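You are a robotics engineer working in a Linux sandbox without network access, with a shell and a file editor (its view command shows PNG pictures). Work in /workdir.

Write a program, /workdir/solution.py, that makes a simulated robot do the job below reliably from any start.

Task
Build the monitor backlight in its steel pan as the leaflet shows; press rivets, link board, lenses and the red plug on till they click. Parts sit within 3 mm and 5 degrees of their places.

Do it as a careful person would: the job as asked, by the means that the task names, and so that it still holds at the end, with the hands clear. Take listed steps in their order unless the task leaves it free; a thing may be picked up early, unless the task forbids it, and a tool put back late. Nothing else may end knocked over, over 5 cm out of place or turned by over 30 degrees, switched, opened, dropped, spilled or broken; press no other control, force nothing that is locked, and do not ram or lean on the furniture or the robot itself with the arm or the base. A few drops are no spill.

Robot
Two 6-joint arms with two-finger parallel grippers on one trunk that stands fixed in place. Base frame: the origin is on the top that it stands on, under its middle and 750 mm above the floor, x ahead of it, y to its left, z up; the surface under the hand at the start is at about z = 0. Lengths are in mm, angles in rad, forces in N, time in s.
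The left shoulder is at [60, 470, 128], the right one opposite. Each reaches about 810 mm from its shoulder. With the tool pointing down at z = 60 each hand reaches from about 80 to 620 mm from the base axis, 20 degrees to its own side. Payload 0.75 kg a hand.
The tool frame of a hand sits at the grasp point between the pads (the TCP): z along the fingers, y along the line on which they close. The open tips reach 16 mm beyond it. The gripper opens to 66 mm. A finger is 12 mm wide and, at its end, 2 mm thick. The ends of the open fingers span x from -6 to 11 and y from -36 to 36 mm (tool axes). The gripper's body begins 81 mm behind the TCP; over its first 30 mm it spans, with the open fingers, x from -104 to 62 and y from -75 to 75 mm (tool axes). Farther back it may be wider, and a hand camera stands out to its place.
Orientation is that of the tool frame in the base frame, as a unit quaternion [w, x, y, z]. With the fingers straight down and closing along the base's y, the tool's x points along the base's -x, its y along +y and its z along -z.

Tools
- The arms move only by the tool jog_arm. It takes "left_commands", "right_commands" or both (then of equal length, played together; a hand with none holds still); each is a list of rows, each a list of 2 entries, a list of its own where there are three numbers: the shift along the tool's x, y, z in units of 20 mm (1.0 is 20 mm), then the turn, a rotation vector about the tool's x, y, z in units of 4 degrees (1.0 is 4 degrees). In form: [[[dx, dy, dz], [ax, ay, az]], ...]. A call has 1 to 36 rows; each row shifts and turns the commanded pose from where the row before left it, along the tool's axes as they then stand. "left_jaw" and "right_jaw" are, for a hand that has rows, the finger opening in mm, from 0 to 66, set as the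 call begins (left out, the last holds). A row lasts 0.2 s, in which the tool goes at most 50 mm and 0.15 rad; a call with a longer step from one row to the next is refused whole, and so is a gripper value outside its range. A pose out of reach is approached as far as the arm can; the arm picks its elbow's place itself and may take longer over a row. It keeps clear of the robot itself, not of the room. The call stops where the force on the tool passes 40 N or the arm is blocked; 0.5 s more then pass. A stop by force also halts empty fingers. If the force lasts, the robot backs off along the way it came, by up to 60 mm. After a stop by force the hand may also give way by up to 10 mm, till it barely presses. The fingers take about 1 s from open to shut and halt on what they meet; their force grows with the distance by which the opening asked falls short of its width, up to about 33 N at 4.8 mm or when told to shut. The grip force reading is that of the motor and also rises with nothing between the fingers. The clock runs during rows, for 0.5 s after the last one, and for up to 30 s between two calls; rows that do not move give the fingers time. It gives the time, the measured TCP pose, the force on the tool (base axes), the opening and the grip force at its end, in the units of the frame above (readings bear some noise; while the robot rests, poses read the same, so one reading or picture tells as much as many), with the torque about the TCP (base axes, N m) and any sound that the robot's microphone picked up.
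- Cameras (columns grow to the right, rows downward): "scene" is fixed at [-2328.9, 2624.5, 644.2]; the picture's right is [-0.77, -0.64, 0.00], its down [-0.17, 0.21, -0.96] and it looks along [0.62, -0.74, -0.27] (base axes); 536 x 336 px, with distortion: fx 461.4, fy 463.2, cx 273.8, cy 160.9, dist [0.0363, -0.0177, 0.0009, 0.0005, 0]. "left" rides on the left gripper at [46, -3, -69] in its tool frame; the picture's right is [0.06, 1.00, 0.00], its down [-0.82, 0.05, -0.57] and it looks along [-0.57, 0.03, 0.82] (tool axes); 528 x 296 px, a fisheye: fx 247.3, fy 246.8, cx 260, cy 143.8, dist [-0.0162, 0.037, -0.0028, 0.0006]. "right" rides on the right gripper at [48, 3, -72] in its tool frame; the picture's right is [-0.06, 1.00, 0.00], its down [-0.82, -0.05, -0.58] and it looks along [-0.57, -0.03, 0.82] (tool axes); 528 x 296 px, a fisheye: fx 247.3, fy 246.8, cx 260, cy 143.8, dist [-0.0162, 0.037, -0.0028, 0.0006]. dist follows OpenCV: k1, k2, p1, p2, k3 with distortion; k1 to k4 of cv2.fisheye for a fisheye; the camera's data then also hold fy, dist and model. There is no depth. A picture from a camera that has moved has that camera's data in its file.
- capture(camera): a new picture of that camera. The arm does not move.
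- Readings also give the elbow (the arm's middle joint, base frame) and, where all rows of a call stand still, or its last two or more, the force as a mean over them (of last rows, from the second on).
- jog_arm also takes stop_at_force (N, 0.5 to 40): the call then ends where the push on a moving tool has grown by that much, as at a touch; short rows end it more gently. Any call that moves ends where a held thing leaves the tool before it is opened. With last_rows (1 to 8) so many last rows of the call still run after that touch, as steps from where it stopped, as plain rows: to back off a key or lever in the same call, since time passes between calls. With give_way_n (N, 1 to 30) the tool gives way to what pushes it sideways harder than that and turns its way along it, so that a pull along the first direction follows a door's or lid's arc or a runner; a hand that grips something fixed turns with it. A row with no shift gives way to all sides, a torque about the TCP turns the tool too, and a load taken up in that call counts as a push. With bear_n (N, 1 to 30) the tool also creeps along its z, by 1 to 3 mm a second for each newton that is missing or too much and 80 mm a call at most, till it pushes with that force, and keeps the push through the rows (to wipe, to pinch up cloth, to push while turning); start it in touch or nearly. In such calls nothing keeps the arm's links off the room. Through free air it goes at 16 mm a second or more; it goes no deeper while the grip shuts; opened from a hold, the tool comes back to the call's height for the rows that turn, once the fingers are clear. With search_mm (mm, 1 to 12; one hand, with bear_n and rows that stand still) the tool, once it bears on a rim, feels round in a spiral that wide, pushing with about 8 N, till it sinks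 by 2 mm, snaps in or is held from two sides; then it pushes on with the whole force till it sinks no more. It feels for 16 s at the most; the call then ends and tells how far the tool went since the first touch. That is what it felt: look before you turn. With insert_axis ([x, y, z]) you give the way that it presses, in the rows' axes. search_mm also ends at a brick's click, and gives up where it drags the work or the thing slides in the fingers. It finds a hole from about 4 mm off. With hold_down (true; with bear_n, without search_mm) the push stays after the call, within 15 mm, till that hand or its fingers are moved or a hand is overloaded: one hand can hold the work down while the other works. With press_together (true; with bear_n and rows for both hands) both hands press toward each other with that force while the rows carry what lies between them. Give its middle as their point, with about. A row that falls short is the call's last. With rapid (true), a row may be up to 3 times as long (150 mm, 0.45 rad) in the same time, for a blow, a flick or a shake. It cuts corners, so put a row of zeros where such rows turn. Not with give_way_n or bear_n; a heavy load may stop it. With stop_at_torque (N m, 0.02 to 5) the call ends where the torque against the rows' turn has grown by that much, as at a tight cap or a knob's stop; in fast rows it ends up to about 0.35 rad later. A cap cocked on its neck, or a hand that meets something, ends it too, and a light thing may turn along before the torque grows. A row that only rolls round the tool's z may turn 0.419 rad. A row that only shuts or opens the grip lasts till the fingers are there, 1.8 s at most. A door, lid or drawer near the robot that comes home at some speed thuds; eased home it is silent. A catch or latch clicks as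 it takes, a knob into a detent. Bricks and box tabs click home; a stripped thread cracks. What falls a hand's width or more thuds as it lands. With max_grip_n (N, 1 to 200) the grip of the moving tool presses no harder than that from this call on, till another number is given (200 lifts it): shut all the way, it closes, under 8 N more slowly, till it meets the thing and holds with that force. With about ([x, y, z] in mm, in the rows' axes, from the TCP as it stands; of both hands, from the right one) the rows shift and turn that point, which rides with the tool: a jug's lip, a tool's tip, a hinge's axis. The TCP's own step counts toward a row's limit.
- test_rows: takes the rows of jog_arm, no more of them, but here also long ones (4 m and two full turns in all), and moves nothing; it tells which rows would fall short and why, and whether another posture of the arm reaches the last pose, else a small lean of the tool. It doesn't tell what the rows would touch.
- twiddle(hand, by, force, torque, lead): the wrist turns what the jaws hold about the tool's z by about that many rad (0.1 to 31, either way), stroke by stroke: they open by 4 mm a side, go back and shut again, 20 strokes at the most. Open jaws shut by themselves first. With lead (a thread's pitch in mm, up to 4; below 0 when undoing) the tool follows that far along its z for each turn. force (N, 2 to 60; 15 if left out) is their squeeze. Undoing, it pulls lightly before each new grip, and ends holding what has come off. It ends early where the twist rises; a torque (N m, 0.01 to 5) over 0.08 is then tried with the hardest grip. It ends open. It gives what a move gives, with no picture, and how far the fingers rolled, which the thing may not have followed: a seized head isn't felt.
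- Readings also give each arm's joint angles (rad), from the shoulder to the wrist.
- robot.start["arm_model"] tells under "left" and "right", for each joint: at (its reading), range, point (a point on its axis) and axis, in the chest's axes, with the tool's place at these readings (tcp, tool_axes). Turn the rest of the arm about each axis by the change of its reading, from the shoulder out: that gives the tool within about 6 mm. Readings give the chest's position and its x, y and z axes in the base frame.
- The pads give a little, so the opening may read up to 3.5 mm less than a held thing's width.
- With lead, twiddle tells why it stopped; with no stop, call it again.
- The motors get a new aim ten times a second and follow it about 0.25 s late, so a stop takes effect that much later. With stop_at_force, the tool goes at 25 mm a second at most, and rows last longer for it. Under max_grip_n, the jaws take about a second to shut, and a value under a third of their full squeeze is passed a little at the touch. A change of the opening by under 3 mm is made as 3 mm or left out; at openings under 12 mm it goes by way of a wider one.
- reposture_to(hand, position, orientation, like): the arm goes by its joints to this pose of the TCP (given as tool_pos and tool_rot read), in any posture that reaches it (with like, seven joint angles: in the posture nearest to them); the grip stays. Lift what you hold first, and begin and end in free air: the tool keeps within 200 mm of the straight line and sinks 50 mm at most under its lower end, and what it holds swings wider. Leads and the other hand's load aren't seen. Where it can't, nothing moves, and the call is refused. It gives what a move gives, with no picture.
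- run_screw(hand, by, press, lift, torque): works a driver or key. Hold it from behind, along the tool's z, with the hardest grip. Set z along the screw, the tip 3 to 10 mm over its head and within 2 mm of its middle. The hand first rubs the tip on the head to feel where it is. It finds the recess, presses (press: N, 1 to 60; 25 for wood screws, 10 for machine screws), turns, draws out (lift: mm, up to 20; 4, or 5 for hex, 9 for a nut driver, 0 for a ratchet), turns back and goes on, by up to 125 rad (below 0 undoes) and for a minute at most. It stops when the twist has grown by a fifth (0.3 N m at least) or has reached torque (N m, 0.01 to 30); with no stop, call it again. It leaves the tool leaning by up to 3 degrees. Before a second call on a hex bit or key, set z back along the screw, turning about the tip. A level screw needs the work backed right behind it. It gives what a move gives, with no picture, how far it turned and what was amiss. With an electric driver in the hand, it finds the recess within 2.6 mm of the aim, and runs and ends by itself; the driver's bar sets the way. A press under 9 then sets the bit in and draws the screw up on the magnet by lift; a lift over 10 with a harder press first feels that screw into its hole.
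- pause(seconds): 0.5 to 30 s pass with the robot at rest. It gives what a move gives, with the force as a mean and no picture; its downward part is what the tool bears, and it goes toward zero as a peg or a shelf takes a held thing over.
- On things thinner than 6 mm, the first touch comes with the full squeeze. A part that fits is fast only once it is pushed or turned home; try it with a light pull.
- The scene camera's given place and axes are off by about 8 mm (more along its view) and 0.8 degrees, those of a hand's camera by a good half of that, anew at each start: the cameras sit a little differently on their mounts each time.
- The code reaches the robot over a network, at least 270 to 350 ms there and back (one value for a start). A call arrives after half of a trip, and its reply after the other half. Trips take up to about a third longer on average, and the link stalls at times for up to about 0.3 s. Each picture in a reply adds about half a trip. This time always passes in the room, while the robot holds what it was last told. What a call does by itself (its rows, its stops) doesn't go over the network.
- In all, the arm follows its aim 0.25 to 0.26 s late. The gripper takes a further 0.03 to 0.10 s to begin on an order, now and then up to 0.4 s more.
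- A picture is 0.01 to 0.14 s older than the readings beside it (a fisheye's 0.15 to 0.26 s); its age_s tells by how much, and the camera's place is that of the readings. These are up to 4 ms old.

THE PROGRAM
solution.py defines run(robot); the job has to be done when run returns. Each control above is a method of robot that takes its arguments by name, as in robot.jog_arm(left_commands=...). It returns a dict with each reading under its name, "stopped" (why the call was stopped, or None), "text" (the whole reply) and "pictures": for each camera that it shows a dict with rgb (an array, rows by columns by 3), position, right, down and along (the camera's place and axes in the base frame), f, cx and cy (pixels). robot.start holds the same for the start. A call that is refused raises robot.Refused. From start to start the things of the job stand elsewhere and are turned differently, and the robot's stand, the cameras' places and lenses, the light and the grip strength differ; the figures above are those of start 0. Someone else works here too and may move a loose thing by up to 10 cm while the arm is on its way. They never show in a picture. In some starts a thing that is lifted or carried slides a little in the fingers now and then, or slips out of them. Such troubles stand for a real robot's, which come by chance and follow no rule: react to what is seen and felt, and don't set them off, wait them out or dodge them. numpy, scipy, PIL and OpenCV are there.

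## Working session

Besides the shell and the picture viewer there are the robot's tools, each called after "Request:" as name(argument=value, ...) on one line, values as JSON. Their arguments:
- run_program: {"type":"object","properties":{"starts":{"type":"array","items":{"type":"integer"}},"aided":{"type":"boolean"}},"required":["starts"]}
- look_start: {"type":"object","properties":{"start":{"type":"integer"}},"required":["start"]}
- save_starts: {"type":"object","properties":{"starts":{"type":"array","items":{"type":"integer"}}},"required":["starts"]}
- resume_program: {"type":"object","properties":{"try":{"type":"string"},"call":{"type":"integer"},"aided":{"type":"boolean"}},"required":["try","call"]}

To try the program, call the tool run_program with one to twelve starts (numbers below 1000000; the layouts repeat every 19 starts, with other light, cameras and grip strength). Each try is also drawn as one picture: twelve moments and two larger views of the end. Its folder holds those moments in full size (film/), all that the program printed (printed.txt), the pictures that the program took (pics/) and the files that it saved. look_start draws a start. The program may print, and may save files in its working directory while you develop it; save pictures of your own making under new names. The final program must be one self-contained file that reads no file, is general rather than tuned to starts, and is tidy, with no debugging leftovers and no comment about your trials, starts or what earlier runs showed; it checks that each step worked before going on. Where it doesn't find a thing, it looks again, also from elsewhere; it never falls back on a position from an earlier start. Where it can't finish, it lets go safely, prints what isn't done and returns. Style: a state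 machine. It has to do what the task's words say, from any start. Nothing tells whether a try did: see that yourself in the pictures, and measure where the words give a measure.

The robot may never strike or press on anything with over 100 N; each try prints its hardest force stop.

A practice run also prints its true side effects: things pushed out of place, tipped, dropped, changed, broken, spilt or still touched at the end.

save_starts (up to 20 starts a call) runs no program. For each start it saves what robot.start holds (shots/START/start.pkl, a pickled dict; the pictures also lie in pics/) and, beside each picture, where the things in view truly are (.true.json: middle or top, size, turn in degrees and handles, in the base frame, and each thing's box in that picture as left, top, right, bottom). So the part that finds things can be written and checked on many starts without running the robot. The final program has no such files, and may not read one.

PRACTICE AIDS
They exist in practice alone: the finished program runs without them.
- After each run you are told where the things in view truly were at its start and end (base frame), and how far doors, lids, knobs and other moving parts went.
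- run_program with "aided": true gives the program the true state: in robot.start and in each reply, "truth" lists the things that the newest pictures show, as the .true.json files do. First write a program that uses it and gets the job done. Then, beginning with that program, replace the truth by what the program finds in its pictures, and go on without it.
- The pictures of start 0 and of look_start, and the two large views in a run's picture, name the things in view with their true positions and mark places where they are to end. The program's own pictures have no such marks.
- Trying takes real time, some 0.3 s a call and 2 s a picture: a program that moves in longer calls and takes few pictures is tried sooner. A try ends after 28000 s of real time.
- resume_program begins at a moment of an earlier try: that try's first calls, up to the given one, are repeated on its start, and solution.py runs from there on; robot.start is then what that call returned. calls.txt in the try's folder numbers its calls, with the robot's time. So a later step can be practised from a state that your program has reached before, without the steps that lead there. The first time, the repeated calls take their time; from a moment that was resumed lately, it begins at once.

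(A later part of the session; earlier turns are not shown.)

```bash
cd /workdir; cat src/a_math.py src/b_vision.py
```

```text
import copy

import cv2
import numpy as np
from scipy.sparse import coo_matrix
from scipy.sparse.csgraph import connected_components
from scipy.spatial import ConvexHull
from scipy.spatial.transform import Rotation

# ---------------------------------------------------------------- rigid motions

DEG = np.pi / 180
EX, EY, EZ = np.eye(3)


def unit(v):
    v = np.asarray(v, float)
    return v / (np.linalg.norm(v, axis=-1, keepdims=True) + 1e-12)


def norm(v):
    return float(np.linalg.norm(v))


def rot(vector):
    return cv2.Rodrigues(np.array(vector, float))[0]


def rotvec(matrix):
    return Rotation.from_matrix(matrix[:3, :3]).as_rotvec()


def pose(position=(0, 0, 0), rotation=None):
    out = np.eye(4)
    out[:3, 3] = position
    if rotation is not None:
        out[:3, :3] = rotation
    return out


def inv(frame):
    return pose(-frame[:3, :3].T @ frame[:3, 3], frame[:3, :3].T)


def apply(frame, points):
    return np.asarray(points, float) @ frame[:3, :3].T + frame[:3, 3]


def exp6(twist):
    return pose(twist[:3], rot(twist[3:]))


def log6(frame):
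    return np.r_[frame[:3, 3], rotvec(frame)]


def shifted(frame, offset):
    return pose(frame[:3, 3] + offset, frame[:3, :3])


def wrap(angle, period=2 * np.pi):
    return (angle + period / 2) % period - period / 2
from a_math import *
# ---------------------------------------------------------------- seeing: solids, rays, edges

# Typical colour of a lit surface (red, green, blue) and how much its brightness may vary.
PAINTS = {
    "any": (130, 120, 110, 0.9), "table": (180, 172, 168, 0.25), "board": (62, 61, 67, 0.2),
    "steel": (150, 154, 160, 0.3), "cream": (228, 215, 198, 0.2), "white": (238, 226, 214, 0.15),
    "brass": (190, 150, 75, 0.4), "yellow": (235, 190, 90, 0.2), "hole": (35, 33, 33, 0.7),
    "pink": (215, 148, 155, 0.25), "green": (52, 112, 50, 0.3), "red": (195, 52, 42, 0.25),
    "lens": (155, 168, 176, 0.25), "black": (30, 29, 28, 0.35), "finger": (32, 30, 27, 0.35),
    "line": (190, 188, 188, 0.3),
}
PAINT_NAMES = list(PAINTS)
TO_YUV = np.array([[0.33, 0.42, 0.25], [0.6, -0.6, 0.0], [0.3, 0.3, -0.6]])
PAINT_YUV = np.array([TO_YUV @ p[:3] for p in PAINTS.values()])
PAINT_SPREAD = np.array([p[3] for p in PAINTS.values()])


class Solid:
    """A convex body. Faces that meet at a shallow angle count as one smooth surface."""

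    def __init__(self, points, paint, tracked=True):
        self.points, self.paint = np.array(points, float), PAINT_NAMES.index(paint)
        hull = ConvexHull(self.points)
        key = np.round(hull.equations * [300, 300, 300, 20] + 0.137).astype(int)
        _, first, plane_of = np.unique(key, axis=0, return_index=True, return_inverse=True)
        self.planes, plane_of = hull.equations[first], plane_of.ravel()
        self.edges = np.array([[*np.delete(tri, k), plane_of[i], plane_of[j]]
                               for i, tri in enumerate(hull.simplices)
                               for k, j in enumerate(hull.neighbors[i])
                               if i < j and plane_of[i] != plane_of[j]])
        a, b = self.edges[:, 2], self.edges[:, 3]
        self.sharp = np.sum(self.planes[a, :3] * self.planes[b, :3], 1) < 0.8
        links = coo_matrix((np.ones((~self.sharp).sum()), (a[~self.sharp], b[~self.sharp])),
                           shape=(len(first),) * 2)
        self.surface = connected_components(links, directed=False)[1]
        self.centre = (self.points.min(0) + self.points.max(0)) / 2
        self.radius = np.linalg.norm(self.points - self.centre, axis=1).max()
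        self.tracked = tracked


def box(xs, ys, zs, paint, tracked=True):
    return Solid([(x, y, z) for x in xs for y in ys for z in zs], paint, tracked)


def lathe(x, y, outline, paint, tracked=True, sides=20):
    """An upright body of revolution; outline lists (radius, height)."""
    turn = (np.arange(sides) + 0.5) * 2 * np.pi / sides
    grow = 1 + (np.pi / sides) ** 2 / 3
    return Solid([(x + grow * r * np.cos(t), y + grow * r * np.sin(t), z) for r, z in outline for t in turn],
                 paint, tracked)


def peg(x, y, radius, low, high, paint, tracked=True):
    return lathe(x, y, [(radius, low), (radius, high)], paint, tracked)


class Picture:
    """A fisheye picture; frame is the camera's pose in the frame that things are given in."""

    def __init__(self, data):
        self.focal = np.array([data["f"], data.get("fy", data["f"])], float)
        self.centre = np.array([data["cx"], data["cy"]], float)
        self.dist = np.array(data["dist"], float)[:4]
        self.rgb = np.array(data["rgb"], np.float32)
        self.yuv = self.rgb @ TO_YUV.T.astype(np.float32)
        self.size = np.array(self.rgb.shape[1::-1])
        self.frame = np.eye(4)
        self.own = []           # (solids, pose in the camera) of the fingers and what they hold
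        self.blur = 1.0

    def tint(self, factors):
        self.rgb = self.rgb * np.float32(factors)
        self.yuv = self.rgb @ TO_YUV.T.astype(np.float32)

    def bend(self, angle):
        t, k = angle * angle, self.dist
        return angle * (1 + t * (k[0] + t * (k[1] + t * (k[2] + t * k[3]))))

    def project(self, points):
        local = apply(inv(self.frame), points)
        off = np.hypot(local[..., 0], local[..., 1]) + 1e-9
        angle = np.minimum(np.arctan2(off, local[..., 2]), 1.6)
        return local[..., :2] * (self.bend(angle) / off)[..., None] * self.focal + self.centre

    def rays(self, pixels):
        flat = (np.asarray(pixels, float) - self.centre) / self.focal
        off = np.hypot(flat[..., 0], flat[..., 1]) + 1e-9
        table = np.linspace(0, 1.6, 400)
        angle = np.interp(off, self.bend(table), table)
        local = np.concatenate([flat * (np.sin(angle) / off)[..., None], np.cos(angle)[..., None]], -1)
        return local @ self.frame[:3, :3].T

    def on_level(self, pixels, height):
        """Where these pixels' rays meet a level plane."""
        rays, eye = self.rays(pixels), self.frame[:3, 3]
        return eye + rays * ((height - eye[2]) / np.minimum(rays[..., 2], -1e-3))[..., None]

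    def inside(self, pixels, margin=2.0):
        return (np.all((pixels > margin) & (pixels < self.size - 1 - margin), -1)
                & (np.linalg.norm(pixels - self.centre, axis=-1) < 1.08 * self.focal[0] - margin))

    def sample(self, pixels, image=None):
        pixels = np.asarray(pixels, np.float32)
        return cv2.remap(self.yuv if image is None else image, pixels[..., 0], pixels[..., 1],
                         cv2.INTER_LINEAR, borderMode=cv2.BORDER_REPLICATE)

    def grid(self, step):
        """Evenly spread pixels, rows by columns."""
        return np.stack(np.meshgrid(*(np.arange(step // 2, n, step) for n in self.size)), -1).astype(float)

    def balance(self, things):
        """Takes out the camera's brightness and colour cast, by the board and the table."""
        pixels = self.grid(9).reshape(-1, 2)
        pixels = pixels[self.inside(pixels)]
        near, _, paint, up = cast(self.frame[:3, 3], self.rays(pixels), things + self.riders())
        seen, ratios = self.sample(pixels[None], self.rgb)[0], []
        for name, share in (("board", 1), ("table", 3)):
            mine = (paint == PAINT_NAMES.index(name)) & (up > 0.9) & (near > 1 / 450)
            ratios.append((np.array(PAINTS[name][:3]) / (seen[mine] + 1))[::share])
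        ratios = np.vstack(ratios)
        if len(ratios) < 30:
            return None
        level = ratios.mean(1, keepdims=True)
        factors = np.median(ratios / level, 0) * np.median(level)
        self.tint(factors)
        return factors

    def riders(self):
        return [(solids, self.frame @ place) for solids, place in self.own]


def cast(eye, rays, things):
    """For each ray the nearest surface: 1/distance, a number for the surface, its paint, its normal's z."""
    rays = np.ascontiguousarray(rays, np.float32)
    near = np.zeros(len(rays), np.float32)
    label, paint, up = np.zeros(len(rays), int), np.zeros(len(rays), int), np.ones(len(rays))
    for number, (solids, place) in enumerate(things):
        origin = apply(inv(place), eye)
        local = (place[:3, :3].T.astype(np.float32) @ rays.T)
        for count, solid in enumerate(solids):
            to = solid.centre - origin
            reach = to @ to - solid.radius ** 2
            some = (np.flatnonzero(to.astype(np.float32) @ local > np.sqrt(reach)) if reach > 0
                    else np.arange(len(rays)))
            height = solid.planes[:, :3] @ origin + solid.planes[:, 3]
            front = height > 0
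            if not len(some) or not front.any():
                continue
            slopes = (-solid.planes[:, :3] / np.where(np.abs(height) < 1e-6, -1e-6, height)[:, None])
            part = local[:, some]
            entries = slopes[front].astype(np.float32) @ part
            entry = entries.min(0)
            hit = (entry > near[some]) & (entry >= (slopes[~front].astype(np.float32) @ part).max(0))
            plane = np.flatnonzero(front)[entries[:, hit].argmin(0)]
            some = some[hit]
            near[some], paint[some] = entry[hit], solid.paint
            label[some] = (number + 1) * 100000 + count * 100 + solid.surface[plane] % 100
            up[some] = solid.planes[plane, :3] @ place[2, :3]
    return near, label, paint, up


def edge_points(picture, things, spacing):
    """Points along the sharp edges and outlines of the things, with the edges' directions."""
    eye, found = picture.frame[:3, 3], []
    for number, (solids, place) in enumerate(things):
        origin = apply(inv(place), eye)
        for count, solid in enumerate(solids):
            if solid.tracked:
                front = solid.planes[:, :3] @ origin + solid.planes[:, 3] > 0
                a, b = front[solid.edges[:, 2]], front[solid.edges[:, 3]]
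                ends = solid.edges[(a != b) | (a & solid.sharp), :2]
                found.append(np.c_[apply(place, solid.points[ends]).reshape(-1, 6), ends,
                                   np.full((len(ends), 2), (number, count))])
    found = np.vstack(found)
    start, step = found[:, :3], found[:, 3:6] - found[:, :3]
    length = np.linalg.norm(step, axis=1)
    foot = np.clip(np.sum((eye - start) * step, 1) / length ** 2, 0, 1)
    share = length * picture.focal[0] / np.linalg.norm(start + foot[:, None] * step - eye, axis=1) / spacing
    share = np.minimum(share, 70)
    total = np.r_[0, np.cumsum(share)]
    marks = np.arange(0.5, total[-1])
    edge = np.searchsorted(total, marks) - 1
    along = (marks - total[edge]) / share[edge]
    return start[edge] + along[:, None] * step[edge], unit(step[edge]), np.c_[found[edge, 6:], along]


class Profiles:
    """Short lines across the expected edges, each with how well the picture fits at every shift."""
    HALF, FINE, RUNS = 4, 3, 6

    def __init__(self, picture, moving, fixed, reach, spacing, most, coarse=1):
        eye, things = picture.frame[:3, 3], list(moving) + list(fixed) + picture.riders()
        points, directions, source = edge_points(picture, moving, spacing)
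        pixels = picture.project(points)
        tangent = picture.project(points + 0.2 * directions) - pixels
        distance = np.linalg.norm(points - eye, axis=1)
        keep = np.flatnonzero(picture.inside(pixels, self.HALF * coarse)
                              & (np.linalg.norm(tangent, axis=1) * distance > 0.04 * picture.focal[0]))
        near = cast(eye, unit(points[keep] - eye), things)[0]
        keep = keep[near * (distance[keep] - 0.6) < 1]
        keep = keep[np.linspace(0, len(keep) - 1, min(most, len(keep))).astype(int)]
        self.picture, self.points, self.pixels, self.source = picture, points[keep], pixels[keep], source[keep]
        tangent = unit(tangent[keep])
        self.normals = tangent[:, ::-1] * [1, -1]
        self.shifts = np.arange(-2 * reach, 2 * reach + 1) * 0.5 * coarse
        self.cost = np.zeros((0, len(self.shifts)))
        if len(keep):
            self.compare(things, tangent, reach, coarse)

    def compare(self, things, tangent, reach, coarse):
        picture, count, half = self.picture, len(self.points), self.HALF
        fine = (np.arange(-(half + 2) * self.FINE, (half + 2) * self.FINE) + 0.5) / self.FINE
        lines = self.pixels[:, None] + coarse * fine[:, None] * self.normals[:, None]
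        _, label, paint, up = (v.reshape(count, -1) for v in
                               cast(picture.frame[:3, 3], picture.rays(lines).reshape(-1, 3), things))
        run = np.c_[np.zeros(count, int), np.cumsum(label[:, 1:] != label[:, :-1], 1)]
        member = np.minimum(run, self.RUNS - 1)[..., None] == np.arange(self.RUNS)
        blur = picture.blur if coarse == 1 else np.hypot(picture.blur / coarse, 0.6)
        kernel = np.exp(-0.5 * ((np.arange(-half, half + 1)[:, None] - fine) / blur) ** 2)
        mix = (kernel / kernel.sum(1, keepdims=True)) @ member
        rows, first = np.arange(count)[:, None], member.argmax(1)
        paint, side = paint[rows, first], np.clip(1 - up[rows, first], 0, 1) * (paint[rows, first] > 0)
        colour = PAINT_YUV[paint] * (1 - 0.4 * side)[..., None]
        spread = PAINT_SPREAD[paint] + 0.25 * side
        image = picture.yuv if coarse == 1 else cv2.GaussianBlur(picture.yuv, (0, 0), 0.6 * coarse)
        steps = np.arange(-2 * (half + reach), 2 * (half + reach) + 1) * 0.5 * coarse
        lines = self.pixels[:, None] + steps[:, None] * self.normals[:, None]
        seen = sum(picture.sample(lines + k * coarse * tangent[:, None], image) for k in (-1, 0, 1)) / 3
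        window = np.arange(len(self.shifts)) + 2 * np.arange(2 * half + 1)[:, None]
        level = np.maximum(seen[:, window[:, 2 * reach], 0].mean(1), 20)
        slope = np.linspace(-1, 1, 2 * half + 1)
        misfit = 0
        for channel in range(3):
            mean = (mix @ colour[..., channel, None])
            own = spread * np.abs(colour[..., channel]) + (4 + 0.07 * colour[..., 0] if channel else 3)
            tint = (mix @ colour[..., 0, None]) * (0.1 if channel else 0)
            noise = (1.2 + 0.012 * level)[:, None, None] ** 2
            cover = ((mix * own[:, None] ** 2) @ mix.transpose(0, 2, 1) + 0.1 * mean * mean.transpose(0, 2, 1)
                     + tint * tint.transpose(0, 2, 1) + noise * (np.eye(len(slope)) + np.outer(slope, slope)))
            miss = seen[:, window, channel] - mean
            misfit = misfit + np.sum(miss * np.linalg.solve(cover, miss), 1)
        self.misfit = misfit
        self.cost = 5.0 * np.log1p(misfit / 12)
        self.cost -= self.cost.min(1, keepdims=True)

    def measure(self, expected, leeway):
        """Each line's edge position near the expected one, and how much it is to be trusted."""
        shifts, rows = self.shifts, np.arange(len(self.cost))
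        pull = self.cost + 0.5 * ((shifts - expected[:, None]) / leeway) ** 2
        best = np.clip(pull.argmin(1), 1, len(shifts) - 2)
        for _ in range(2):
            best = np.clip(best + np.stack([self.cost[rows, best + k] for k in (-1, 0, 1)]).argmin(0) - 1,
                           1, len(shifts) - 2)
        a, b, c = (self.misfit[rows, best + k] for k in (-1, 0, 1))
        step, bend = shifts[1] - shifts[0], np.maximum(a - 2 * b + c, 1e-6)
        found = shifts[best] + step * np.clip(0.5 * (a - c) / bend, -1, 1)
        variance = step ** 2 * ((12 + b) / (5 * bend) + 0.2)
        weight = 1 / variance / (1 + (found - expected) ** 2 / (leeway ** 2 + variance)) ** 2
        return found, weight * (b <= np.minimum(a, c)) / (1 + 0.3 * self.cost[rows, best] + (b / 120) ** 2)


class Fit:
    """Moves things rigidly till their edges lie on those in the pictures.

    The motion is a twist in the frame pivot; sigma says how far each part of it may be expected to go.
    Results: motion (to be applied from the left), spread (of the twist) and support (0 to 1).
    """

    def __init__(self, pictures, moving, fixed, pivot, sigma, stages, spacing=3.0, most=500):
        twist, prior = np.zeros(6), np.diag(1 / np.array(sigma, float) ** 2)
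        self.support, self.count, information = 0.0, 0, prior
        for coarse, reach in stages:
            motion = pivot @ exp6(twist) @ inv(pivot)
            placed = [(solids, motion @ place) for solids, place in moving]
            self.lines = [Profiles(p, placed, fixed, reach, spacing * coarse, most, coarse) for p in pictures]
            self.lines = [lines for lines in self.lines if len(lines.points)]
            if not self.lines:
                break
            slopes = [self.slopes(lines, pivot, twist) for lines in self.lines]
            joined, change = np.vstack(slopes), np.zeros(6)
            for leeway in np.geomspace(0.6 * reach, 0.45, 3 + reach) * coarse:
                found, weight = np.hstack([lines.measure(s @ change, leeway) for lines, s in zip(self.lines, slopes)])
                weight = weight / (1 + len(weight) / 100)
                information = joined.T @ (joined * weight[:, None]) + prior
                change = np.linalg.solve(information, joined.T @ (weight * found) - prior @ twist)
            twist = twist + change
            self.found, self.weight, self.miss = found, weight, found - joined @ change
            self.count = len(found)
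            self.support = float(np.mean((np.abs(self.miss) < 0.8 * coarse)
                                         & (weight * (1 + len(weight) / 100) * coarse ** 2 > 0.8)))
        self.twist, self.motion = twist, pivot @ exp6(twist) @ inv(pivot)
        self.cover = np.linalg.inv(information)
        self.spread = np.sqrt(np.diag(self.cover))

    @staticmethod
    def slopes(lines, pivot, twist):
        local = apply(inv(pivot @ exp6(twist)), lines.points)
        steps = np.array([0.05] * 3 + [5e-4] * 3)
        return np.stack([np.sum((lines.picture.project(apply(pivot @ exp6(twist + d), local)) - lines.pixels)
                                * lines.normals, 1) for d in np.diag(steps)], 1) / steps
```

```bash
cd /workdir; cat src/c_shapes.py src/d_arm.py src/e_move.py src/f_cell.py
```

```text
from b_vision import *
# ---------------------------------------------------------------- shapes (mm)
# The kit's frame has its origin on the table under the pan's middle, x away from the robot, y to its left.

BOARD_TOP, BOARD_X, BOARD_Y = 7.0, 160.0, 320.0
RIB_X, RIB_TOP = 34.0, 13.8
PIN_Y, BOSS_Y, BLADE_Y = 70.0, -88.0, 92.0
LED_YS = (46.0, -9.5, -65.0)
REST_YS, REST_TOP = (185.0, 250.0), 15.5


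def kit_shape():
    """What is fixed: table, board, jig, pan and holders."""
    top, floor, rim = BOARD_TOP, 10.5, 18.3
    solids = [box((-330, 600), (-600, 700), (-5, 0), "table", False),
              box((-BOARD_X, BOARD_X), (-BOARD_Y, BOARD_Y), (0, top), "board"),
              box((-67, 67), (-114, 114), (top, floor), "steel", False),
              peg(0, BLADE_Y, 3.9, floor, 18.2, "cream"), peg(0, BLADE_Y, 1.6, 18.2, 23.8, "cream"),
              box((-5.65, 5.65), (-90, -50), (floor - 0.1, floor + 0.02), "white"),
              box((54.2, 65.6), (59.3, 80.6), (floor, 25.6), "black"),
              box((113.1, 131.1), (-12.8, 12.8), (top, 15.7), "pink"),
              box((119.4, 124.8), (-6.5, 6.5), (15.6, 15.72), "hole")]
    for y in (-250.0, -211.2):
        solids += [box((-28.8, -11.2), (y - 8.8, y + 8.8), (top, 15.7), "pink"),
                   box((-22.4, -17.6), (y - 2.4, y + 2.4), (15.6, 15.72), "hole")]
    for s in (-1, 1):
        for heights, tracked in (((floor, rim), True), ((top, floor), False)):
            solids += [box((s * 65.85, s * 68), (-115, 115), heights, "steel", tracked),
                       box((-68, 68), (s * 112.85, s * 115), heights, "steel", tracked)]
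        x = s * RIB_X
        solids += [box((s * 68.9, s * 80.7), (-91.9, 91.9), (top, 15.6), "cream"),
                   box((-50.9, 50.9), (s * 115.9, s * 127.6), (top, 15.6), "cream"),
                   box((x - 5.5, x + 5.5), (-83, 99.4), (floor, RIB_TOP), "steel"),
                   peg(x, BOSS_Y, 5.5, floor, RIB_TOP, "steel"),
                   peg(x, BOSS_Y, 1.9, RIB_TOP - 0.1, RIB_TOP + 0.02, "hole"),
                   peg(x, PIN_Y, 1.7, RIB_TOP, 21.3, "steel"),
                   box((s * 152.5, s * 153.4), (-312, 312), (top - 0.1, top + 0.02), "line"),
                   box((-152, 152), (s * 312.5, s * 313.4), (top - 0.1, top + 0.02), "line")]
        solids += [box((s * 49.7, s * 60.8), (y - 15, y + 15), (top, REST_TOP), "pink", False) for y in REST_YS]
    return solids


def bar_shape():
    """Origin under its middle, y toward the brass blade."""
    solids = [box((-9.2, 9.2), (-100, 100), (0, 2.4), "white"),
              box((-2.9, 2.9), (BLADE_Y - 0.9, BLADE_Y + 0.9), (2.4, 7.6), "brass")]
    solids += [peg(0, y, 1.9, 2.3, 2.42, "hole") for y in (PIN_Y, BOSS_Y)]
    for y in LED_YS:
        solids += [peg(0, y, 3.9, 2.4, 6.0, "white"), box((-1.9, 1.9), (y - 1.9, y + 1.9), (5.9, 6.02), "yellow")]
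    return solids


def finger_shape():
    """The finger on the +y side, shut. Origin between the fingers' ends, axes those of the tool."""
    def block(profile, ys):
        return [(x, y, z) for x, z in profile for y in ys]
    waist = block(((12.8, -40), (-19.2, -40)), (3.93, 19.4))
    return [Solid(block(((4.95, 0), (-4.95, 0)), (-0.05, 1.6)) + waist, "finger"),
            Solid(waist + block(((19, -56), (-31, -71)), (5, 24)), "finger", False),
            Solid(block(((18, -54), (24, -58), (26, -64), (24, -72), (16, -100), (-30, -100), (-31, -71)), (5, 27)),
                  "finger", False),
            Solid(block(((14, -73), (-28, -73), (14, -110), (-28, -110)), (7, 42)), "finger", False)]


KIT, BAR, FINGER = kit_shape(), bar_shape(), finger_shape()
OTHER_FINGER = [Solid(s.points * [1, -1, 1], "finger", s.tracked) for s in FINGER]


def fingers(opening):
    return [(FINGER, pose((0, opening / 2, 0))), (OTHER_FINGER, pose((0, -opening / 2, 0)))]
from c_shapes import *
# ---------------------------------------------------------------- one arm: geometry and its errors

UPPER_ARM, FOREARM, WRIST = np.array([59.55, 0, 300.0]), 300.0, 199.7
TOOL = rot(EY * np.pi / 2)
TIP = pose((3.4, 0, 15.5))              # between the fingers' ends, seen from the TCP
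FOCUS = pose((0, 0, 100))               # ahead of a camera, where its errors are measured
READING_COVER = np.diag(np.array([0.15, 0.15, 0.15, 0.0012, 0.0012, 0.0012]) ** 2)
JOINT_LOW = np.array([-3.0, -1.7, 0.42, -2.9, 0.2, -3.0])
JOINT_HIGH = np.array([3.0, 1.18, 3.0, 2.9, 2.15, 3.0])


def about(axis, angle):
    c, s = np.cos(angle), np.sin(angle)
    return np.array(([[1, 0, 0], [0, c, -s], [0, s, c]], [[c, 0, s], [0, 1, 0], [-s, 0, c]],
                     [[c, -s, 0], [s, c, 0], [0, 0, 1]])[axis])


def pointing(heading, lean=0.0):
    """A tool that points down, turned about the vertical, then leaning so that its camera looks steeper."""
    return about(2, heading) @ np.diag([-1.0, 1, -1]) @ about(1, lean)


class Kinematics:
    """Joint angles to fingertips in the kit's frame, with the errors that pictures have revealed."""

    def __init__(self, side):
        self.side, self.sign = side, -1.0 if side == "left" else 1.0
        self.shoulder = np.array([60, -470 * self.sign, 128])
        self.offsets, self.base = np.zeros(6), np.eye(4)
        along = unit([-0.579, -0.0345 * self.sign, 0.8147])
        across = unit(np.cross(along, np.cross([-0.0602 * self.sign, 0.998, 0], along)))
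        self.camera = self.mount = pose((48, 0, -88), np.c_[across, np.cross(along, across), along])
        self.mount_weight = np.diag(1 / np.array([6, 6, 6, 0.01, 0.01, 0.01]) ** 2)
        self.sightings, self.cover = [], np.eye(18)

    def chain(self, q):
        """The joints' axes, a point on each, and the TCP, all in the base frame."""
        s = self.sign
        first = about(2, s * q[0])
        second = first @ about(1, q[1])
        third = second @ about(1, q[2] - np.pi / 2)
        fourth = third @ about(0, s * q[3])
        fifth = fourth @ about(1, q[4])
        elbow = self.shoulder + second @ UPPER_ARM
        wrist = elbow + third[:, 0] * FOREARM
        axes = np.array([s * EZ, first[:, 1], first[:, 1], s * third[:, 0], fourth[:, 1], s * fifth[:, 0]])
        points = np.array([self.shoulder, self.shoulder, elbow, wrist, wrist, wrist])
        return axes, points, pose(wrist + fifth[:, 0] * WRIST, fifth @ about(0, s * q[5]) @ TOOL)

    def solve(self, tcp):
        """The joint angles for a TCP pose in the base frame; the arm is stretched if it is too far."""
        to = tcp[:3, 3] - tcp[:3, 2] * WRIST - self.shoulder
        upper, skew, span = norm(UPPER_ARM), np.arctan2(UPPER_ARM[0], UPPER_ARM[2]), norm(to)
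        lift = np.arccos(np.clip((upper ** 2 + span ** 2 - FOREARM ** 2) / (2 * upper * span), -1, 1))
        fold = np.arccos(np.clip((upper ** 2 + FOREARM ** 2 - span ** 2) / (2 * upper * FOREARM), -1, 1))
        turn = np.arctan2(to[1], to[0])
        shoulder, elbow = np.arctan2(np.hypot(to[0], to[1]), to[2]) - lift - skew, np.pi - fold + skew
        rest = (about(2, turn) @ about(1, shoulder + elbow - np.pi / 2)).T @ tcp[:3, :3] @ TOOL.T
        return np.array([self.sign * turn, shoulder, elbow, self.sign * np.arctan2(rest[1, 0], -rest[2, 0]),
                         np.arccos(np.clip(rest[0, 0], -1, 1)), self.sign * np.arctan2(rest[0, 1], rest[0, 2])])

    def tip_at(self, q):
        return self.base @ self.chain(q + self.offsets)[2] @ TIP

    def joints_for(self, tip):
        return self.solve(inv(self.base) @ tip @ inv(TIP)) - self.offsets

    def slopes(self, q, point):
        """How a point that rides on the hand shifts, and how the hand turns, with each joint."""
        axes, points, _ = self.chain(q + self.offsets)
        axes = axes @ self.base[:3, :3].T
        return np.r_[np.cross(axes, point - apply(self.base, points)).T, axes.T]

    def view_slopes(self, q):
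        """The camera's focus and how it moves with the joints' offsets, the base and the camera's mount."""
        focus = self.tip_at(q) @ self.camera @ FOCUS
        base = np.eye(6)
        base[:3, 3:] = np.cross(np.eye(3), focus[:3, 3]).T
        return focus, np.c_[np.kron(np.eye(2), focus[:3, :3].T) @ np.c_[self.slopes(q, focus[:3, 3]), base], np.eye(6)]

    def calibrate(self, rounds=1):
        """Fits the errors to the sightings: (joint angles, the focus as seen, that pose's covariance)."""
        prior = np.diag(1 / np.r_[0.01, 0.02, 0.02, 0.04, 0.04, 0.06, 500, 500, 3, 0.005, 0.005, 1, np.ones(6)] ** 2)
        prior[12:, 12:] = self.mount_weight
        for _ in range(rounds):
            state = np.r_[self.offsets, 0, 0, self.base[2, 3], rotvec(self.base)[:2], 0,
                          log6(inv(self.mount @ FOCUS) @ self.camera @ FOCUS)]
            information, pull = prior.copy(), -prior @ state
            rows = []
            for q, seen, cover in self.sightings:
                focus, slopes = self.view_slopes(q)
                rows.append((slopes, log6(inv(focus) @ seen), np.linalg.inv(cover + READING_COVER)))
            misses = np.array([miss @ weight @ miss for _, miss, weight in rows])
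            for (slopes, miss, weight), trust in zip(rows, 1 / (1 + misses / max(15, 2 * np.median(misses)))):
                information += trust * slopes.T @ weight @ slopes
                pull += trust * slopes.T @ weight @ miss
            self.cover = np.linalg.inv(information)
            step = self.cover @ pull
            self.offsets = self.offsets + step[:6]
            self.base = exp6(step[6:12]) @ self.base
            self.camera = self.camera @ FOCUS @ exp6(step[12:]) @ inv(FOCUS)
        return misses
from d_arm import *
# ---------------------------------------------------------------- one arm: moving

STIFFNESS = np.array([43.0, 265.0, 227.0, 10.4, 37.0, 10.4]) * 1000     # N mm per rad
STILL = [[0, 0, 0], [0, 0, 0]]


class Arm(Kinematics):
    """Moves the fingertips to poses in the kit's frame, leading each joint by what its friction holds back."""

    def __init__(self, side, link):
        super().__init__(side)
        self.link = link
        self.aim = self.solve(self.tcp)
        self.lead = np.array([[-5, -19, -6.5, -2, -3, -5.5], [5, 7, 4.5, 3, 0, 6.5]]) / 1000
        self.goal = None
        self.load = None            # (part, its pose between the fingers)

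    def reading(self, name):
        return self.link.reply[f"{self.side}_{name}"]

    @property
    def tcp(self):
        w, x, y, z = self.reading("tool_rot")
        return pose(self.reading("tool_pos"), Rotation.from_quat([x, y, z, w]).as_matrix())

    @property
    def joints(self):
        return self.solve(self.tcp)

    @property
    def tip(self):
        return self.tip_at(self.joints)

    @property
    def opening(self):
        return float(self.reading("grip_width"))

    def send(self, aims, speed=40.0, jaw=None, rest=0, **options):
        """Plays joint aims as rows of tool steps. Returns False if the robot stopped short."""
        steps, last = [], self.aim
        for aim in aims:
            count, excess = 0, 2
            while excess > 1:
                count = max(count + 1, int(count * excess))
                frames = [self.chain(q)[2] for q in np.linspace(last, aim, count + 1)]
                piece = np.array([log6(inv(a) @ b) for a, b in zip(frames, frames[1:])])
                excess = max(np.linalg.norm(piece[:, :3], axis=1).max() / speed,
                             np.linalg.norm(piece[:, 3:], axis=1).max() / 0.14, np.abs(aim - last).max() / count / 0.2)
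            steps += list(piece)
            last = aim
        rows = [[(s[:3] / 20).tolist(), (s[3:] / (4 * DEG)).tolist()] for s in steps] + [STILL] * rest
        if jaw is not None:
            options[f"{self.side}_jaw"] = float(np.clip(jaw, 0, 66))
        for first in range(0, len(rows), 36):
            reply = self.link.call("jog_arm", **{f"{self.side}_commands": rows[first:first + 36]}, **options)
            if reply["stopped"] or "now the measured one" in reply["text"]:
                self.aim = self.joints
                return False
        self.aim = last
        return True

    def follow(self, path, **options):
        """Goes through these joint angles, and learns how far each joint stays behind."""
        last, lead = self.joints, self.lead.mean(0)
        aims, way, run = [], np.zeros(6, int), np.zeros(6)
        for q in path:
            moves = np.abs(q - last) > 6e-4
            turned = moves & ((q > last) != way)
            way = np.where(moves, q > last, way)
            run = np.where(turned, 0, run) + np.abs(q - last) * moves
            lead = np.where(moves, self.lead[way, range(6)], self.lead.mean(0) + last - q)
            if not aims and np.abs(lead + last - self.aim).max() > 0.008 and np.abs(q - last).max() > 0.004:
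                aims.append(last + 0.8 * (lead + last - self.aim) + self.aim - last)
            aims.append(q + lead)
            last = np.where(moves, q, last)
        done = self.send(aims, **options)
        self.link.note(self, path, way, run, done)
        if done:
            trust = np.clip(run / 0.004, 0, 1) * np.array([0.5, 0.7, 0.5, 0.3, 0.3, 0.5])
            self.lead[way, range(6)] += trust * np.clip(self.aim - self.joints - self.lead[way, range(6)], -0.008, 0.008)
        return done

    def glide(self, tip, speed=40.0, **options):
        """Moves the fingertips along a straight line."""
        start = self.tip
        shift, turn = tip[:3, 3] - start[:3, 3], rotvec(inv(start) @ tip)
        count = max(1, int(np.ceil(max(norm(shift) / (0.9 * speed), norm(turn) / 0.12))))
        self.goal = tip
        return self.follow([self.joints_for(pose(start[:3, 3] + shift * k / count,
                                                 start[:3, :3] @ rot(turn * k / count)))
                            for k in range(1, count + 1)], speed=max(speed, 20), **options)

    def relax(self):
        """Joint aims in the middle of each joint's friction, where they hold it best."""
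        return self.joints + self.lead.mean(0)

    def settle(self, tip, across=0.6, along=0.8, tries=6):
        """Corrects the fingertips' place till it is this near, level and in height. Gives what is left."""
        for _ in range(tries):
            q, now = self.joints, self.tip
            miss, turn = tip[:3, 3] - now[:3, 3], rotvec(tip @ inv(now))
            slopes, step = self.slopes(q, now[:3, 3]), np.zeros(6)
            if norm(turn) > 1.5 * DEG:
                step = self.joints_for(tip) - q
            elif abs(miss[2]) > along or norm(miss[:2]) > 2.0:
                step[:3] = np.linalg.solve(slopes[:3, :3], miss)
            elif norm(miss[:2]) > across:
                weights = np.array([0.3, 0, 0.1, 1, 1, 0])
                step = weights * np.linalg.lstsq(slopes[:2] * weights, miss[:2], rcond=None)[0]
            else:
                break
            self.follow([q + step])
        self.goal = tip
        return self.tip[:3, 3] - tip[:3, 3]
from e_move import *
# ---------------------------------------------------------------- finding the kit


class Link:
    """The connection to the robot, with its latest readings and the sounds that were heard."""

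    def __init__(self, robot):
        self.robot, self.reply, self.log = robot, robot.start, []

    def call(self, name, **arguments):
        self.reply = getattr(self.robot, name)(**arguments)
        return self.reply

    def note(self, arm, path, way, run, done):
        self.log.append(dict(side=arm.side, q=arm.joints, aim=arm.aim, want=path[-1], way=way, run=run, done=done,
                             force=arm.reading("wrist_force"), torque=arm.reading("torque")))


def plan_view(things, half, step):
    """Seen from above: 1 where these things are light, -1 where they are dark."""
    xs, ys = (np.arange(-n, n + 1, step) for n in half)
    eye = np.array([0, 0, 3000.0])
    points = np.stack(np.broadcast_arrays(xs[:, None], ys, 10.0), -1)
    paint = cast(eye, unit(points.reshape(-1, 3) - eye), things)[2].reshape(points.shape[:2])
    return np.where(PAINT_YUV[paint, 0] > 100, 1.0, -1.0).astype(np.float32)


def guess_kit(pictures, things, step=5.0):
    """Lays the pictures on the table and finds the kit's pattern there. Gives the base's pose in the kit."""
    xs, ys = np.arange(-100, 900, step), np.arange(-750, 750, step)
    points = np.stack(np.broadcast_arrays(xs[:, None], ys, 10.0), -1)
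    total, count = np.zeros(points.shape[:2], np.float32), np.zeros(points.shape[:2], np.float32)
    for picture in pictures:
        eye, pixels = picture.frame[:3, 3], picture.project(points)
        rays = unit(points - eye)
        free = cast(eye, rays.reshape(-1, 3), picture.riders())[0].reshape(count.shape) == 0
        seen = picture.inside(pixels) & free & (rays[..., 2] < -0.55)
        light = picture.sample(pixels)[..., 0]
        if seen.any():
            total += seen * np.tanh(4 * np.log((light + 1) / (0.55 * np.percentile(light[seen], 92))))
            count += seen
    total /= np.maximum(count, 1)
    pattern = np.pad(plan_view(things, (180, 350), step), ((35, 35), (8, 8)))
    middle, best = (np.array(pattern.shape[::-1]) - 1) / 2, (-np.inf, None)
    for turn in np.arange(-40, 41, 4.0):
        turned = cv2.warpAffine(pattern, cv2.getRotationMatrix2D(tuple(middle), turn, 1), pattern.shape[::-1])
        _, score, _, (column, row) = cv2.minMaxLoc(cv2.matchTemplate(total, turned, cv2.TM_CCORR))
        if score > best[0]:
            best = score, pose((xs[row] + middle[1] * step, ys[column] + middle[0] * step, 0), about(2, turn * DEG))
    return inv(best[1])


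def fit_camera(picture, things, sigma, stages, most=600):
    """Corrects the picture's pose so that the things fall where they are seen."""
    fit = Fit([picture], things, [], picture.frame @ FOCUS, sigma, stages, spacing=4, most=most)
    picture.frame = inv(fit.motion) @ picture.frame
    return fit


def search_camera(picture, things, guesses, sigma):
    """Like fit_camera, from several rough guesses."""
    tried = []
    for guess in guesses:
        picture.frame = guess
        tried.append((fit_camera(picture, things, sigma, ((6, 5), (3, 5), (2, 4), (1, 3), (1, 2))), picture.frame))
    fit, picture.frame = max(tried, key=lambda entry: entry[0].support)
    return fit


def fit_mount(arm, pictures):
    """Finds the camera's place on the hand, and its blur, from the open fingers' outlines."""
    lightest = copy.copy(pictures[0])
    lightest.rgb, lightest.own = np.max([p.rgb for p in pictures], 0), []
    lightest.tint(1)
    guesses = [arm.mount @ pose(d) for d in np.r_[[(0, 0, 0)], 7 * np.eye(3), -7 * np.eye(3), [12 * EZ, -12 * EZ]]]
    fit = search_camera(lightest, fingers(arm.opening), guesses, (7, 7, 9, 0.004, 0.004, 0.004))
    fit = fit_camera(lightest, fingers(arm.opening), (3, 3, 3, 0.01, 0.01, 0.01), ((1, 2), (1, 2)))
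    if fit.support > 0.4:
        arm.camera = arm.mount = lightest.frame
        arm.mount_weight = np.linalg.inv(2 * fit.cover + np.diag([0.1, 0.1, 0.3, 0.002, 0.002, 0.002]) ** 2)
    return fit.support


def fit_blur(pictures, things):
    blurs, misfits = np.array([0.6, 0.75, 0.9, 1.1, 1.3, 1.55, 1.8]), []
    for blur in blurs:
        for picture in pictures:
            picture.blur = blur
        misfits.append(np.mean(np.log(np.hstack([Profiles(p, things, [], 1, 6, 200).misfit.min(1) for p in pictures]))))
    return float(blurs[np.argmin(misfits)])


def place_picture(arm, picture):
    """Gives a picture the pose that the arm's readings say, and the fingers that are in its way."""
    picture.frame = arm.tip_at(picture.joints) @ arm.camera
    picture.own = [(solids, inv(arm.camera) @ place) for solids, place in fingers(picture.opening)]


def fit_arm(arm, pictures, things):
    """Calibrates an arm from its first pictures. Gives how many of them agree."""
    arm.base, arm.offsets, arm.sightings = np.eye(4), np.zeros(6), []
    for picture in pictures:
        place_picture(arm, picture)
    arm.base = guess_kit(pictures, things)
    for rough in (True, True, False):
        arm.sightings = []
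        for picture in pictures:
            place_picture(arm, picture)
            picture.balance(things)
            turns = np.r_[[(0, 0, 0)], 3 * DEG * np.eye(3)[:2], -3 * DEG * np.eye(3)[:2]] if rough else [(0, 0, 0)]
            fit = search_camera(picture, things, [picture.frame @ pose(rotation=rot(t)) for t in turns],
                                (15, 15, 15, 0.06, 0.06, 0.06) if rough else (3, 3, 3, 0.01, 0.01, 0.01))
            if fit.support > 0.4:
                arm.sightings.append((picture.joints, picture.frame @ FOCUS, 2 * fit.cover))
        if not arm.sightings:
            return 0
        misses = arm.calibrate(8)
    return int(np.sum(misses < 40))
```

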